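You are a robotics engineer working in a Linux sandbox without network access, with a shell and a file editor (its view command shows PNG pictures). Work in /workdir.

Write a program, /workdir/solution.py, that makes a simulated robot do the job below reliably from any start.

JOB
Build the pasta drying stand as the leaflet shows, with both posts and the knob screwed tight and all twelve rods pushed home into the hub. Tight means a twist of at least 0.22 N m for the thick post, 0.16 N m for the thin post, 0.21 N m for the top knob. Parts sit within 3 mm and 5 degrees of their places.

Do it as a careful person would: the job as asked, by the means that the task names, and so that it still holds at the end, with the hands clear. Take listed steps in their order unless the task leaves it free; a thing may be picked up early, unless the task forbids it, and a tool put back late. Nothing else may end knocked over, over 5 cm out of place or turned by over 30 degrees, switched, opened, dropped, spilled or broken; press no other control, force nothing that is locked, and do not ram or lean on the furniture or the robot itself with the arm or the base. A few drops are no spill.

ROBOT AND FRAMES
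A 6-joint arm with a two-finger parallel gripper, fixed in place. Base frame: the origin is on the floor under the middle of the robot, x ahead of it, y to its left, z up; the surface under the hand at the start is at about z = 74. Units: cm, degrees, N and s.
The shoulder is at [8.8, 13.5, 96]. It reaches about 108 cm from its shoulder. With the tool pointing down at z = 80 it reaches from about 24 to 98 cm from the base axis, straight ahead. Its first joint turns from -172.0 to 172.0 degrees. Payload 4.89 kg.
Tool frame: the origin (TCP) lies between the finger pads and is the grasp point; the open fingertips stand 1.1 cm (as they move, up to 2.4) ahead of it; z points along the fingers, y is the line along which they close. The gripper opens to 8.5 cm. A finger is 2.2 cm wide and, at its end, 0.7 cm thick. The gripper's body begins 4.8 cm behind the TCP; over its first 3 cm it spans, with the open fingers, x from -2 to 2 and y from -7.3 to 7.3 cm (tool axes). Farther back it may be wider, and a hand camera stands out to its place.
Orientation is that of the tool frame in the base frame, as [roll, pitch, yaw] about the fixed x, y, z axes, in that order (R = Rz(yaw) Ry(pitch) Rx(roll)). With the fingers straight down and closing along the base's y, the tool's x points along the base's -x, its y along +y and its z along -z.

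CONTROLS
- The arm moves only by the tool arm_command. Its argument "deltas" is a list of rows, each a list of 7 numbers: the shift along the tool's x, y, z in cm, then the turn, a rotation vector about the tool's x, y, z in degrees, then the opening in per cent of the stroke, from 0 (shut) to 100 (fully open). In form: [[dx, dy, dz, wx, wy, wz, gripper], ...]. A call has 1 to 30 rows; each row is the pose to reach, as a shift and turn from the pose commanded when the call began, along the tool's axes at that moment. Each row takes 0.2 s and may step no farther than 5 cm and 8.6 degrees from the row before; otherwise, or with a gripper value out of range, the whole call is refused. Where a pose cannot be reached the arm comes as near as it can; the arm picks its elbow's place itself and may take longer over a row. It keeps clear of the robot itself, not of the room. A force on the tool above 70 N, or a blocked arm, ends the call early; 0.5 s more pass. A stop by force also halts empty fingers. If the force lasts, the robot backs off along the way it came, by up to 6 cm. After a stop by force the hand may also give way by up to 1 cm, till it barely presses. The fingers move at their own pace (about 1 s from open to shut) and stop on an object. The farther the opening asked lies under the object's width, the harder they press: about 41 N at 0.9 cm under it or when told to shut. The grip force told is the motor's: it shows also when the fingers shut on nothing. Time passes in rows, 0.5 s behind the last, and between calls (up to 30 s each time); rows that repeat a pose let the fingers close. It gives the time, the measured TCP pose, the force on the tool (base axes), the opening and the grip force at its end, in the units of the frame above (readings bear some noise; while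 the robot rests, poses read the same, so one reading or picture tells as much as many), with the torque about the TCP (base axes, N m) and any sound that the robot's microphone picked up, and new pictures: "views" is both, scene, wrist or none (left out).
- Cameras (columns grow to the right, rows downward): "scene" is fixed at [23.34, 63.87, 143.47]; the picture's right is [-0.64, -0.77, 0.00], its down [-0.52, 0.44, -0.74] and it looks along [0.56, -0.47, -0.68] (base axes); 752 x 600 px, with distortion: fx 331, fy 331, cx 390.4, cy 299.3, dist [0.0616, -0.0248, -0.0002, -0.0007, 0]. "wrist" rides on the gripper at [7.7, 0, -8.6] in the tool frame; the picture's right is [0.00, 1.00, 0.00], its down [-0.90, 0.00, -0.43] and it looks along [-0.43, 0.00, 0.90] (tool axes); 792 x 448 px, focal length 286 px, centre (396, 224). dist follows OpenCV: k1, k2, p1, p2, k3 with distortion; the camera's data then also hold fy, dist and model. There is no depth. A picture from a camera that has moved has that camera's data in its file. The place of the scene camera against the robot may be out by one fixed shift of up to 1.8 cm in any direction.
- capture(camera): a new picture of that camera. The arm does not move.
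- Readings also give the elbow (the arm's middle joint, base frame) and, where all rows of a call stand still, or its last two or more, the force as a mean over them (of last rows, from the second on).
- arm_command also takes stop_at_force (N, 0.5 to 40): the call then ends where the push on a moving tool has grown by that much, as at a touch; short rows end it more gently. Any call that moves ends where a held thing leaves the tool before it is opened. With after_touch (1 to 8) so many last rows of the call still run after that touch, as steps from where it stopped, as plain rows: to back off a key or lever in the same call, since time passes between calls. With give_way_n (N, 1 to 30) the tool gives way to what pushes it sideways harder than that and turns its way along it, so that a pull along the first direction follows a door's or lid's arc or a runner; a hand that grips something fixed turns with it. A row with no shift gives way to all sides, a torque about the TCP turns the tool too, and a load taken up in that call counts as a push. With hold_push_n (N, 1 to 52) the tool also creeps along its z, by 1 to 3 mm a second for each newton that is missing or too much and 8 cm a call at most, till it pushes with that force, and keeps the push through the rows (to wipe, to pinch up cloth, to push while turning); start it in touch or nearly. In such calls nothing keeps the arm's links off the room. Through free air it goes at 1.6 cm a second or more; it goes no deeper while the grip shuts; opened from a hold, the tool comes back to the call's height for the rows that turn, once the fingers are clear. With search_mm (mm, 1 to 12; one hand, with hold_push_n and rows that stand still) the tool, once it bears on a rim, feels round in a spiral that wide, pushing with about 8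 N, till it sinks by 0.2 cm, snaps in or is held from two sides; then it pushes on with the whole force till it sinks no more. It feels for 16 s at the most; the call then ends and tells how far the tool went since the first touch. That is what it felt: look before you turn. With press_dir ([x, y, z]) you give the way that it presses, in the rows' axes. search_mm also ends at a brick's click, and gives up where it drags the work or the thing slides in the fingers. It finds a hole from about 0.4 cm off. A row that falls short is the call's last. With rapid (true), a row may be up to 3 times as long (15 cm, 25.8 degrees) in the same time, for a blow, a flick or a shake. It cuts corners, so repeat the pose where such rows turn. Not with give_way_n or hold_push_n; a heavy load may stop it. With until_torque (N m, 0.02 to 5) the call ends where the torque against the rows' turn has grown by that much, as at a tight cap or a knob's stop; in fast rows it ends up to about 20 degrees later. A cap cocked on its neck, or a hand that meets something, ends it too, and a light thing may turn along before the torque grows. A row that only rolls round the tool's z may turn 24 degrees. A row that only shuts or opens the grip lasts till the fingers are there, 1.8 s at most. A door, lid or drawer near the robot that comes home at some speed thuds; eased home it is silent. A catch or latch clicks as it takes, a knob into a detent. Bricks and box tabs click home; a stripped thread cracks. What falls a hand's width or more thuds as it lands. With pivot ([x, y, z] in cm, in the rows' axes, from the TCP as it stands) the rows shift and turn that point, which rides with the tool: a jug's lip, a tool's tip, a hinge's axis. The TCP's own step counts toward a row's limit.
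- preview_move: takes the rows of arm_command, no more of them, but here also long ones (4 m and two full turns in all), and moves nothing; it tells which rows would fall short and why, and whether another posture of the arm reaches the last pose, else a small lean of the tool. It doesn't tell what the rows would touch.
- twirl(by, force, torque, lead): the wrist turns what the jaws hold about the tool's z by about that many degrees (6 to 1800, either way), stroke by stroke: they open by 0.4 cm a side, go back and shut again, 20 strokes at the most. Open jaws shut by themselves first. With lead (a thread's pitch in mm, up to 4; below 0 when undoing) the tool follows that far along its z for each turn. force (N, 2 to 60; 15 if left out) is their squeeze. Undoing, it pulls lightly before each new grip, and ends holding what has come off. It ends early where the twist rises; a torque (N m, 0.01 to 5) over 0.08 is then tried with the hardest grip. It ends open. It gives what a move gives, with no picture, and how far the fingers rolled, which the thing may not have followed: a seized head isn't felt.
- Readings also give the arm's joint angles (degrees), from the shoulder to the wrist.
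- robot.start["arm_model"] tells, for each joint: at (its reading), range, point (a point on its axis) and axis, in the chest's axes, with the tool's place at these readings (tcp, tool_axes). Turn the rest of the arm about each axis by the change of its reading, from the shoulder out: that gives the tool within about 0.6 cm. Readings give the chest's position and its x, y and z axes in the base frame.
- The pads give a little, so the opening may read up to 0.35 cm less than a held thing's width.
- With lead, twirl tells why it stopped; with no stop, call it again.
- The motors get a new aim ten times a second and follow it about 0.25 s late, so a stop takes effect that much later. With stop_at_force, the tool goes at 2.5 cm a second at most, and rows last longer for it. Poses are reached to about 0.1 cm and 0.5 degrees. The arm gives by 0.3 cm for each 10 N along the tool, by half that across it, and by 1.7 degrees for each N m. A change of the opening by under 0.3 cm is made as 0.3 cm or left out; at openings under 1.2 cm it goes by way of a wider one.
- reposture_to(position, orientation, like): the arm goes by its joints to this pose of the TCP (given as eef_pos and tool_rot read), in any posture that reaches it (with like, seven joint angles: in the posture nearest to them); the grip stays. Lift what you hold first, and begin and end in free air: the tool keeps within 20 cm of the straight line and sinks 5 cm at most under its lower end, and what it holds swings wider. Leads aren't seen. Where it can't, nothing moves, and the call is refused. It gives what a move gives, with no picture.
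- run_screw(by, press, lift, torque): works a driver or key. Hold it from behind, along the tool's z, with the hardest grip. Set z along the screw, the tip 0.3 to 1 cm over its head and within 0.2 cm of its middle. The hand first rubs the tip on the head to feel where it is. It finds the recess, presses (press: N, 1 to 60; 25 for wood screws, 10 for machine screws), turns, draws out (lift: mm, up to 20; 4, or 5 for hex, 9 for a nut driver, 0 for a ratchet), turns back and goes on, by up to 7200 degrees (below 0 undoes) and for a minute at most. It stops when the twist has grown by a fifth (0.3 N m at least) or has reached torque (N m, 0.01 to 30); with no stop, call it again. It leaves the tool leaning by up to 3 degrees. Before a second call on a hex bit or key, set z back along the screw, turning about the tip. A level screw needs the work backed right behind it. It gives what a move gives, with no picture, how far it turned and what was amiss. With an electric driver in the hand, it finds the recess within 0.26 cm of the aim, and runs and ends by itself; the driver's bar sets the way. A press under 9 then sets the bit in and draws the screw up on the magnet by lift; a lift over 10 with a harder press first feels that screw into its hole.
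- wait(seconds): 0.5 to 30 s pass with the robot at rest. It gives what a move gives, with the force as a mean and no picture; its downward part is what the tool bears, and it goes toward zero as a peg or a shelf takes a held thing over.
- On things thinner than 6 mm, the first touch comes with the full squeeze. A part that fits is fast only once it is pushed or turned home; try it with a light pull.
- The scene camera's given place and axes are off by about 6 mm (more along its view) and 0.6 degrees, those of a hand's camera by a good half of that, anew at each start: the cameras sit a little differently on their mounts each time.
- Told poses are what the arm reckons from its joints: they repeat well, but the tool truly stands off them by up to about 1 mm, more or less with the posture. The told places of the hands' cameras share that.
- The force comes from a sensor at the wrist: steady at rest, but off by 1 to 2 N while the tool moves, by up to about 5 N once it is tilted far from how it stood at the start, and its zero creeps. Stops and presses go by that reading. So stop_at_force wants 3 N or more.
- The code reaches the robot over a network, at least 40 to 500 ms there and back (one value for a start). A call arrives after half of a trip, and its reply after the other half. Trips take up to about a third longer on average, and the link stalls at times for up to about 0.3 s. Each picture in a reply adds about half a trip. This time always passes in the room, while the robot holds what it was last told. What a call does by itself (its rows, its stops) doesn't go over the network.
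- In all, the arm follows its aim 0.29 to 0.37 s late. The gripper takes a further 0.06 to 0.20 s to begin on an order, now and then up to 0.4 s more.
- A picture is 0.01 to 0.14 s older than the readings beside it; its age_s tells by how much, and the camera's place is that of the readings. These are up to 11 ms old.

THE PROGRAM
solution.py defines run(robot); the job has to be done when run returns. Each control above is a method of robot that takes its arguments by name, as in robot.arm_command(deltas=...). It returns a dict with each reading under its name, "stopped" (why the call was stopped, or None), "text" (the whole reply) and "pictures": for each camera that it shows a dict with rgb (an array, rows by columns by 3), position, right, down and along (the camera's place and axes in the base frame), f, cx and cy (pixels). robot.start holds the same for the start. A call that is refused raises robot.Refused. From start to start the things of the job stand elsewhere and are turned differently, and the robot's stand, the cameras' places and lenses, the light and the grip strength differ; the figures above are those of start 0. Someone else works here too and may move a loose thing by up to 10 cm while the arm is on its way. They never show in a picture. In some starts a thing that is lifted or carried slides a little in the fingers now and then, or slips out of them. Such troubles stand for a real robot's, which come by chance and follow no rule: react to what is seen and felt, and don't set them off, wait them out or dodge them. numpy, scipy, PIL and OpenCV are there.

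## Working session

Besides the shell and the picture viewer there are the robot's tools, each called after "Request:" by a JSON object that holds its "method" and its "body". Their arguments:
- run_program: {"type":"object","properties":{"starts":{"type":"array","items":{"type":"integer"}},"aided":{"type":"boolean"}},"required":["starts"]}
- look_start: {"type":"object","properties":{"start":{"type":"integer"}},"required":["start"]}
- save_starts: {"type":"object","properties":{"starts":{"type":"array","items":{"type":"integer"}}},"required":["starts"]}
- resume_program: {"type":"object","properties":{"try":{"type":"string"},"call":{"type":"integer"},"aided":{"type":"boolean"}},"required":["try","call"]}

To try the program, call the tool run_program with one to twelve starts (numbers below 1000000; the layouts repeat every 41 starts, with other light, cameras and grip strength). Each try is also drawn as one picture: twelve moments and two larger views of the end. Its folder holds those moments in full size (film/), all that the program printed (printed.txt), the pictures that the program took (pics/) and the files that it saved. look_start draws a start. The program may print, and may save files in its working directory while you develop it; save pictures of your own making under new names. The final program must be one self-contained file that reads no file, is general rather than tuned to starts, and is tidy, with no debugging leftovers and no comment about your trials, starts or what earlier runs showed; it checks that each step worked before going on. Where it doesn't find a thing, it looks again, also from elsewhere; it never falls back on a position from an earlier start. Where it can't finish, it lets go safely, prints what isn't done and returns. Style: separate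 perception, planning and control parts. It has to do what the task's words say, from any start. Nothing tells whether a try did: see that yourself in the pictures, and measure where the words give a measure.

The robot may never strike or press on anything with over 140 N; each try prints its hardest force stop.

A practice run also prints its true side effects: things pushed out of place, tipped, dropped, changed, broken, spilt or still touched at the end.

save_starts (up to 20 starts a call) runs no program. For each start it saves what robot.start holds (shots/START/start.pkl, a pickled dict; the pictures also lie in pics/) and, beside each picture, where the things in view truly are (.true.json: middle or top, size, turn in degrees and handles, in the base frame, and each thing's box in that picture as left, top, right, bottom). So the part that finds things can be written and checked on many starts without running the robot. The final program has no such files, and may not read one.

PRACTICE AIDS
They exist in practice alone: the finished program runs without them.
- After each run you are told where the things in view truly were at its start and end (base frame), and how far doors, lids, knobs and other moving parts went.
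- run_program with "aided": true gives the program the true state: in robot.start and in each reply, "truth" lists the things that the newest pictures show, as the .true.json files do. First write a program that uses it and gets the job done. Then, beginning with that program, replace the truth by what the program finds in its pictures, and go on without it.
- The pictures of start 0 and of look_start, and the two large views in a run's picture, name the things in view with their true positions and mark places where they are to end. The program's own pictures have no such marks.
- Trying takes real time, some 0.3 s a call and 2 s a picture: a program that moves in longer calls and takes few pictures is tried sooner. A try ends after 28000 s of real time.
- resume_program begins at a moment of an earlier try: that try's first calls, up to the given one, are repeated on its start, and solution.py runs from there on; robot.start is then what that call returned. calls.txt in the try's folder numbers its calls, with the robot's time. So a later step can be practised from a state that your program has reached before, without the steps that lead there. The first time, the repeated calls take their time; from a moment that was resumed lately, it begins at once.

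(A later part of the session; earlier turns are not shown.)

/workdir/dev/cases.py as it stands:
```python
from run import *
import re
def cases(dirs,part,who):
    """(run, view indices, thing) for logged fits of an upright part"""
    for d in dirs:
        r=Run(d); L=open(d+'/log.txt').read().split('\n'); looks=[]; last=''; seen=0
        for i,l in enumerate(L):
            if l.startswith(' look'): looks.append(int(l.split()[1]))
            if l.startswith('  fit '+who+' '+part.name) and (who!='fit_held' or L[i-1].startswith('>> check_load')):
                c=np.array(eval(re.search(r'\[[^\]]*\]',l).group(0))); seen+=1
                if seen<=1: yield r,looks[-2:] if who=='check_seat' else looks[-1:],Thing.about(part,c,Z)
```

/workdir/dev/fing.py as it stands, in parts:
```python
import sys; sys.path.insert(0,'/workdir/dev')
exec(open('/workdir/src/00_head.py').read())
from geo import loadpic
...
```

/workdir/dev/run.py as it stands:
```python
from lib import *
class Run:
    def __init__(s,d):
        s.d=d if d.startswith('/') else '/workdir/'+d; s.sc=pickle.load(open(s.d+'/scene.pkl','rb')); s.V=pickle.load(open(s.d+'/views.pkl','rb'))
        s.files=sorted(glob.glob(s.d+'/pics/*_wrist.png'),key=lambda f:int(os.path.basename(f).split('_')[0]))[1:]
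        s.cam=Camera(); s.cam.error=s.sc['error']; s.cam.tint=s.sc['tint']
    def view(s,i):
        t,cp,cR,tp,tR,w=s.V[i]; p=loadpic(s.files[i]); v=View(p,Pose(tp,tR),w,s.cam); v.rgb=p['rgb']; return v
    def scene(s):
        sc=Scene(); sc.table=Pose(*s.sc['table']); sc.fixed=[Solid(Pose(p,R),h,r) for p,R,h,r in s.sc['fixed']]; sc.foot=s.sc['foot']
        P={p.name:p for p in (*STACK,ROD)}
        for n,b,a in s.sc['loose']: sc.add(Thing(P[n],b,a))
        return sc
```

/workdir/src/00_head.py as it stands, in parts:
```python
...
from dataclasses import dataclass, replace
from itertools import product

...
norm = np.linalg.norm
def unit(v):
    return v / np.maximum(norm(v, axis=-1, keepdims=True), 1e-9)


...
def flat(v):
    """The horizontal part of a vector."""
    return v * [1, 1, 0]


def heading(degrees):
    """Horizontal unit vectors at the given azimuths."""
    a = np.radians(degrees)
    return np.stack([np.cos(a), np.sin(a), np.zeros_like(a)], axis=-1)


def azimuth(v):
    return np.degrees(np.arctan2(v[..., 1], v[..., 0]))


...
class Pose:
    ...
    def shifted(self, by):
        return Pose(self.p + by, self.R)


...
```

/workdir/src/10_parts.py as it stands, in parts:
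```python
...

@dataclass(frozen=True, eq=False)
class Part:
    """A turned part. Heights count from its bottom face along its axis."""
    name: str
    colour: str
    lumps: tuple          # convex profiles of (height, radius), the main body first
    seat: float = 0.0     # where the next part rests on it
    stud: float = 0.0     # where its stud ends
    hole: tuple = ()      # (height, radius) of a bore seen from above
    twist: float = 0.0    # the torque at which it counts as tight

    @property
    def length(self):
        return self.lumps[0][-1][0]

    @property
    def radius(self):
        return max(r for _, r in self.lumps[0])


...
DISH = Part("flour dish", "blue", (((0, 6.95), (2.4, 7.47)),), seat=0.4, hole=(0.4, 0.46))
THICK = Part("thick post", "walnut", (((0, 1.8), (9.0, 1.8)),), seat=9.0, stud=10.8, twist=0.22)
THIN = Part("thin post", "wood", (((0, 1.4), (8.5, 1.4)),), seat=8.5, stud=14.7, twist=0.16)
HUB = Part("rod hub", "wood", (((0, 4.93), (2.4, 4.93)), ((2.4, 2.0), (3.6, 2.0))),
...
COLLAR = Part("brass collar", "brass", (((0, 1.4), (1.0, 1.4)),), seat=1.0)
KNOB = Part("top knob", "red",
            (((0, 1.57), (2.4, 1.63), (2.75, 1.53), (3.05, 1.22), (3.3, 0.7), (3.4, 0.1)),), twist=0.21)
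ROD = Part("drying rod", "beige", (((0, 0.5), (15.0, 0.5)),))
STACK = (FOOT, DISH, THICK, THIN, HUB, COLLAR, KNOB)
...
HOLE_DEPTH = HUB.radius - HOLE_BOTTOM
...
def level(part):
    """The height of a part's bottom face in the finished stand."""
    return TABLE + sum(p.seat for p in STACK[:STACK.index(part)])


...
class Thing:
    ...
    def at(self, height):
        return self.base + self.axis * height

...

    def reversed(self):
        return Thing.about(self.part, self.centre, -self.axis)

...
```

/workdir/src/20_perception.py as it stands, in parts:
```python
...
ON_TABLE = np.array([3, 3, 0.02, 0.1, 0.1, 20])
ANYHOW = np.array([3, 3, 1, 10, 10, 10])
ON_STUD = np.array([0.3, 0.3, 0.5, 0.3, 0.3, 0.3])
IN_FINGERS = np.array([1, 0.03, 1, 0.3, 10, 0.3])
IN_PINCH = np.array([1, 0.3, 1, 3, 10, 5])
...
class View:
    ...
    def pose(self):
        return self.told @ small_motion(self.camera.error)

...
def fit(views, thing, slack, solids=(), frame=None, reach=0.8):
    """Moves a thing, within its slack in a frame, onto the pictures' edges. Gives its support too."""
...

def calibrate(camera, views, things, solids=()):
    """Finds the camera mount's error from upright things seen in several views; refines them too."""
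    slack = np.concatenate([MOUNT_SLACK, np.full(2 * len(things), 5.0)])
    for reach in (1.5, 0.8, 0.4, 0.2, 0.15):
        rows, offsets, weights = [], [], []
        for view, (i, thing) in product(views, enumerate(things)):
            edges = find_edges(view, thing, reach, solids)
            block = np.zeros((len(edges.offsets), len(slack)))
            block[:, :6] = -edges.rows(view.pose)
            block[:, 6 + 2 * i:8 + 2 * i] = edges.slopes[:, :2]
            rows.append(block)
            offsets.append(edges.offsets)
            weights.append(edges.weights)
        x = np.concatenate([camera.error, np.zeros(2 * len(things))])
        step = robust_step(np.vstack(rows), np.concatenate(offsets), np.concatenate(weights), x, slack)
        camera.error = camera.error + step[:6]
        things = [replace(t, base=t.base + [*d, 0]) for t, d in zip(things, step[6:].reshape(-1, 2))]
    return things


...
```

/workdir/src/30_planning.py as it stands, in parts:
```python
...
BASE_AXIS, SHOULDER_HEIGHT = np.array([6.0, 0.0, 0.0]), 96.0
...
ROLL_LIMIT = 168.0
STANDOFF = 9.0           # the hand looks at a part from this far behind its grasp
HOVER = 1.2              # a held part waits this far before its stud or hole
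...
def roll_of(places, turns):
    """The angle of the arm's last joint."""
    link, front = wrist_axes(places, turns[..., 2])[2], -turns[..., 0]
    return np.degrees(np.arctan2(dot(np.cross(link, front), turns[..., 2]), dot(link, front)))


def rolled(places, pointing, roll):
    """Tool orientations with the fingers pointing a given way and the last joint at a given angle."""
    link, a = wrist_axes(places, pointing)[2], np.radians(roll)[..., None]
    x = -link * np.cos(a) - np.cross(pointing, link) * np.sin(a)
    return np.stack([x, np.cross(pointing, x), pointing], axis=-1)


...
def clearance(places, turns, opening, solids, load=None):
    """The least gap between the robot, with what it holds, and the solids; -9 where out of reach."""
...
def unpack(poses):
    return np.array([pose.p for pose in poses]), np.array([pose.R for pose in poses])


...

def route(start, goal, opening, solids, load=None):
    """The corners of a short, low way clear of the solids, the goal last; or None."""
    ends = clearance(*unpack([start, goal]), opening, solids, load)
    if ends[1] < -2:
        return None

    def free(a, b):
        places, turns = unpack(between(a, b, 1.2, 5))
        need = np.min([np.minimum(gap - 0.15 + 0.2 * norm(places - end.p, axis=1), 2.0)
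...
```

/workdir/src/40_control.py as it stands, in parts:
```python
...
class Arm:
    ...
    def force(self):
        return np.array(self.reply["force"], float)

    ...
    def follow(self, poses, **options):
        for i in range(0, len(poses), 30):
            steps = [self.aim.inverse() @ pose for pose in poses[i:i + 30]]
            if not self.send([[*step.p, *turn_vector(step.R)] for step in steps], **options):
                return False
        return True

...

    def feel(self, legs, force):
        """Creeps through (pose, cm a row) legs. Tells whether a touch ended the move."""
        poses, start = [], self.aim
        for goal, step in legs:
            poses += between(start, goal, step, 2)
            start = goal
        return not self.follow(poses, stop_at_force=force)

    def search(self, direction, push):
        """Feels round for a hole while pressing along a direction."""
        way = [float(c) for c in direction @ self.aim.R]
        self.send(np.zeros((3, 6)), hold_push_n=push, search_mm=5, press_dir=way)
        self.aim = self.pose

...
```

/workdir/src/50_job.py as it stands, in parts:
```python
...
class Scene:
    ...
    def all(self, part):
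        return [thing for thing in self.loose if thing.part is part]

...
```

```bash
cd /workdir/dev; python3 - <<'EOF'
from cases import *
P={p.name:p for p in STACK}
for d in sorted(glob.glob('/workdir/runs/023_*')):
    r=Run(d); L=open(d+'/log.txt').read().split('\n'); o=[]; part=None
    for i,l in enumerate(L):
        if l.startswith('>> put_on'): part=P[l[10:].strip()]; o.append('| '+part.name[:5])
        if l.startswith('>> insert'): break
        if l.startswith('  load'):
            j=[int(x.split()[1]) for x in L[:i] if x.startswith(' look')][-1]; dz=(r.V[j][4]@np.array(eval(l.split()[1])))[2]
        if 'put_on/feel' in l or 'put_on/search' in l:
            z=eval(re.search(r'\[[^\]]*\]',l).group(0))[2]; o.append('%s%.2f%s'%('S' if 'search' in l else '',z+dz-level(part),'!' if 'stopped' in l else ''))
        if l.startswith('  fit check_seat'): o.append('(%s)'%re.search(r' d \[[^,]*,[^,]*,([^\]]*)\]',l).group(1))
    print(d[-7:],*o)
EOF
```

```text
_start0 | flour 1.68 -0.01! (0.01) | thick 1.30 0.62! (-0.06) | thin  1.26 0.51! (0.01) | rod h 5.71 0.02! (0.09) | brass 2.15 0.02! (-0.02) | top k 1.15 0.81! (0.16)
_start1 | flour 1.72 0.01! (0.02) | thick 1.34 0.59! (-0.07) | thin  1.31 0.48! (-0.07) | rod h 5.71 3.11! (-0.) | brass 2.11 -0.01! (0.03) | top k 1.13 0.76! (0.12)
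start10 | flour 2.01! S0.02! 0.02! (0.04) | thick 1.33 0.48! (-0.06) | thin  1.32 0.50! (-0.02) | rod h 5.67 0.09! (0.06) | brass 2.09 -0.02! (0.) | top k 1.07 0.77! (0.08)
_start2 | flour 1.73 0.03! (-0.) | thick 1.35 0.51! (-0.1) | thick
start20 | flour 1.64 0.05! (0.05) | thick | thick | thick | thick | thick | thick
start28 | flour 1.68 0.01! (0.05) | thick 1.24 0.52! (-0.07) | thin  1.32 0.49! (-0.01) | rod h 5.70 0.06! (0.06) | brass 2.60! S-0.01! -0.01! (0.07) | top k 1.14 0.77! (0.1)
start32 | flour 1.68 0.03! (0.) | thick 1.30 0.58! (-0.07) | thin  1.36 0.51!
_start5 | flour 1.86! S-0.00 -0.00! (0.01) | thick 1.34 0.51! (-0.11) | thin  | thin  1.33 0.53! (-0.07) | rod h 6.09! S0.08! 0.08! (-0.02) | brass 2.09 0.03! (-0.12) | top k 1.08 0.79! (0.04)
_start6 | flour 1.69 0.06! (0.01) | thick 1.32 0.47! (-0.07) | thin  1.49! S0.40! 0.40! (0.02) | rod h 6.25! S0.10 0.11! (0.14) | brass 2.48! S0.03! 0.03! (0.02) | top k 1.50! S0.75! 0.75! (0.13)
_start7 | flour 1.69 -0.01! (-0.03) | thick 1.30 0.52! (-0.13) | thin  1.32 0.50! (-0.11) | rod h 5.62 0.06! (-0.03) | brass 2.08 0.01! (-0.13) | top k 1.06 0.76! (0.03)
_start8 | flour 1.72 0.01! (-0.02) | thick 1.32 0.49! (-0.16) | thin  1.33 0.51! (-0.09) | rod h 6.13! S0.06! 0.06! (0.01) | brass 3.23! S0.80! 0.79! (-0.08) | top k 1.09 0.77! (0.02)
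_start9 | flour 1.74 0.09! (0.05) | thick 1.31 0.54! (-0.03) | thin  1.29 0.51! (-0.02) | rod h 5.75 0.09! (0.07) | brass 2.13 -0.02! (-0.05) | top k 1.11 0.80! (0.11)
```

```bash
cd /workdir && cp -r src dev/src_v2 && python3 - <<'EOF'
def sub(p,old,new,cnt=1):
    s=open(p).read(); assert s.count(old)>=1,(p,old); open(p,'w').write(s.replace(old,new) if cnt==0 else s.replace(old,new,cnt))
def between(p,a,b,new):
    s=open(p).read(); i=s.index(a); j=s.index(b,i); open(p,'w').write(s[:i]+new+s[j:])
# parts
p='src/10_parts.py'
sub(p,"    twist: float = 0.0    # the torque at which it counts as tight\n","    twist: float = 0.0    # the torque at which it counts as tight\n    thread: float = 0.0   # how far it sinks as it is screwed down\n")
sub(p,"twist=0.22)","twist=0.22, thread=0.5)"); sub(p,"twist=0.16)","twist=0.16, thread=0.5)")
sub(p,'''KNOB = Part("top knob", "red",
            (((0, 1.57), (2.4, 1.63), (2.75, 1.53), (3.05, 1.22), (3.3, 0.7), (3.4, 0.1)),), twist=0.21)''',
'''KNOB = Part("top knob", "red", (((0, 1.57), (2.4, 1.63), (2.75, 1.53), (3.05, 1.22), (3.3, 0.7), (3.4, 0.1)),),
            twist=0.21, thread=0.75)''')
sub(p,'''    def reversed(self):''','''    def slid(self, by):
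        return replace(self, base=self.at(by))

    def reversed(self):''')
# perception
p='src/20_perception.py'
sub(p,"ANYHOW = np.array([3, 3, 1, 10, 10, 10])\n","")
sub(p,"IN_FINGERS =","IN_HOLE = np.array([0.1, 0.1, 1, 3, 3, 0.1])\nIN_FINGERS =")
sub(p,'''def calibrate(''','''def fit_mounted(views, place, solids):
    """Fits a part on its stud or in its hole, where it may stand out a little. Gives its support too."""
    slack, frame = IN_HOLE if place.part is ROD else ON_STUD, place.slid(HOLE_DEPTH / 2).frame
    fits = [fit(views, place.slid(by), slack, solids, frame, 0.6) for by in (0, 0.8, 1.6)]
    return max(fits, key=lambda f: f[1])


def calibrate(''')
# planning
p='src/30_planning.py'
between(p,'def route(','@dataclass(frozen=True, eq=False)\nclass Grasp','''def carried(pose, shift, lean=0.0, roll=0.0):
    """A tool pose after a shift, with the last joint and the fingers' direction changed only as told."""
    place, joint = pose.p + shift, np.clip(roll_of(pose.p, pose.R) + roll, -ROLL_LIMIT + 0.1, ROLL_LIMIT - 0.1)
    return Pose(place, rolled(place, unit(pose.R[:, 2] + lean), joint))


def detour(start, goal, free):
    """The corners of the shortest way with one plain step away from each end; or None."""
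    def vias(end):
        shifts = [Z * rise for rise in (4, 8, 13, 19, 25, 32, 39)] + [-end.R[:, 2] * 8]
        shifts += [Z * rise + heading(azimuth(end.p - BASE_AXIS) + side) * far for rise, far, side
                   in product((3, 12, 22, 32), (8, 16), (180, 120, -120, 60, -60, 0))]
        return [(0.0, end)] + [(norm(shift) + 0.5 * norm(flat(shift)), carried(end, shift)) for shift in shifts]

    pairs = sorted(product(vias(start), vias(goal)), key=lambda ab: ab[0][0] + ab[1][0] + norm(ab[0][1].p - ab[1][1].p))
    known, tries = {start: True, goal: True}, 0
    for (_, a), (_, b) in pairs:
        for via, leg in ((a, (start, a)), (b, (b, goal))):
            if via not in known:
                known[via] = free(*leg)
        if known[a] and known[b]:
            if free(a, b):
                return [via for via in (a, b) if via not in (start, goal)] + [goal]
            tries += 1
            if tries > 200:
                break
    return None


def ramble(start, goal, free):
    """The corners of a way found by random steps from both ends; or None."""
    random, trees = np.random.default_rng(0), ([[start]], [[goal]])
    for i in range(1500):
        own, other = trees[i % 2], trees[1 - i % 2]
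        branch, size = own[random.integers(len(own))], random.uniform(0.3, 1.5)
        step = carried(branch[-1], size * random.normal([0, 0, 2], 6), size * random.normal(0, 0.15, 3),
                       size * random.normal(0, 20))
        if step.R[2, 2] > -0.5 or not free(branch[-1], step):
            continue
        own.append(branch + [step])
        link = min(other, key=lambda b: norm(b[-1].p - step.p))
        if free(step, link[-1]):
            way, corners = (own[-1] + link[::-1])[::1 if i % 2 == 0 else -1], []
            while len(way) > 1:
                way = way[max(k for k in range(1, len(way)) if k == 1 or free(way[0], way[k])):]
                corners.append(way[0])
            return corners
    return None


def route(start, goal, opening, solids, load=None):
    """The corners of a short, low way clear of the solids, the goal last; or None.

    The way keeps a margin; near an end that is tight itself, it need only be no tighter.
    """
    ends = clearance(*unpack([start, goal]), opening, solids, load)
    if ends[1] < -2:
        return None

    def free(a, b, near):
        places, turns = unpack(between(a, b, 1.0, 5))
        away = norm(places[:, None] - [start.p, goal.p], axis=-1)
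        need = np.maximum(ends, -0.3) - 0.15 + 0.2 * np.maximum(away - near, 0)
        gaps = clearance(places, turns, opening, solids, load)
        return np.all((gaps >= np.minimum(need.min(axis=1), MARGIN)) | (away[:, 0] < 1.1) & (ends[0] < -2))

    for search, near in ((detour, 0), (detour, 8), (ramble, 8)):
        corners = search(start, goal, partial(free, near=near))
        if corners:
            return corners
    return None


def way_out(pose, opening, solids):
    """The nearest pose in a straight line at which the open fingers are clear of a part between them; or None."""
    x, z = pose.R[:, 0], pose.R[:, 2]
    for shift in (-5 * z, -8 * z, 5.5 * x, -5.5 * x):
        gaps = clearance(*unpack([pose, *between(pose, pose.shifted(shift), 0.5)]), opening, solids)
        if gaps.min() > max(gaps[0] - 0.2, -1) and gaps[-1] > 1.2:
            return pose.shifted(shift)
    return None


''')
sub(p,"STANDOFF = 9.0 ","MARGIN = 2.0             # the robot passes things at this distance where it can\nSTANDOFF = 9.0 ")
sub('src/00_head.py',"from itertools import product","from functools import partial\nfrom itertools import product")
# control
p='src/40_control.py'
between(p,'    def feel(','    def search(','''    def feel(self, legs, force, **options):
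        """Creeps through (pose, cm a row) legs. Tells whether a touch ended the move."""
        poses, start = [], self.aim
        for goal, step in legs:
            poses += between(start, goal, step, 2)
            start = goal
        return not self.follow(poses, stop_at_force=force, **options)

    def ease(self, direction, distance, step, force):
        """Creeps along a direction, giving way to what pushes from the side."""
        self.feel([(self.aim.shifted(direction * distance), step)], force, give_way_n=1)
        self.aim = self.pose

    def bear(self, direction, unloaded, force):
        """Goes on in tiny steps, for a few millimetres at most. Tells whether it came to push with the force."""
        for _ in range(8):
            if (unloaded - self.force) @ direction > force:
                return True
            self.follow([self.aim.shifted(direction * 0.05)] * 3)
        return False

''')
EOF
sed -n 1,5p src/50_job.py
```

```text
# =============================================================================
# Job
# =============================================================================

ATTEMPTS = 6
```

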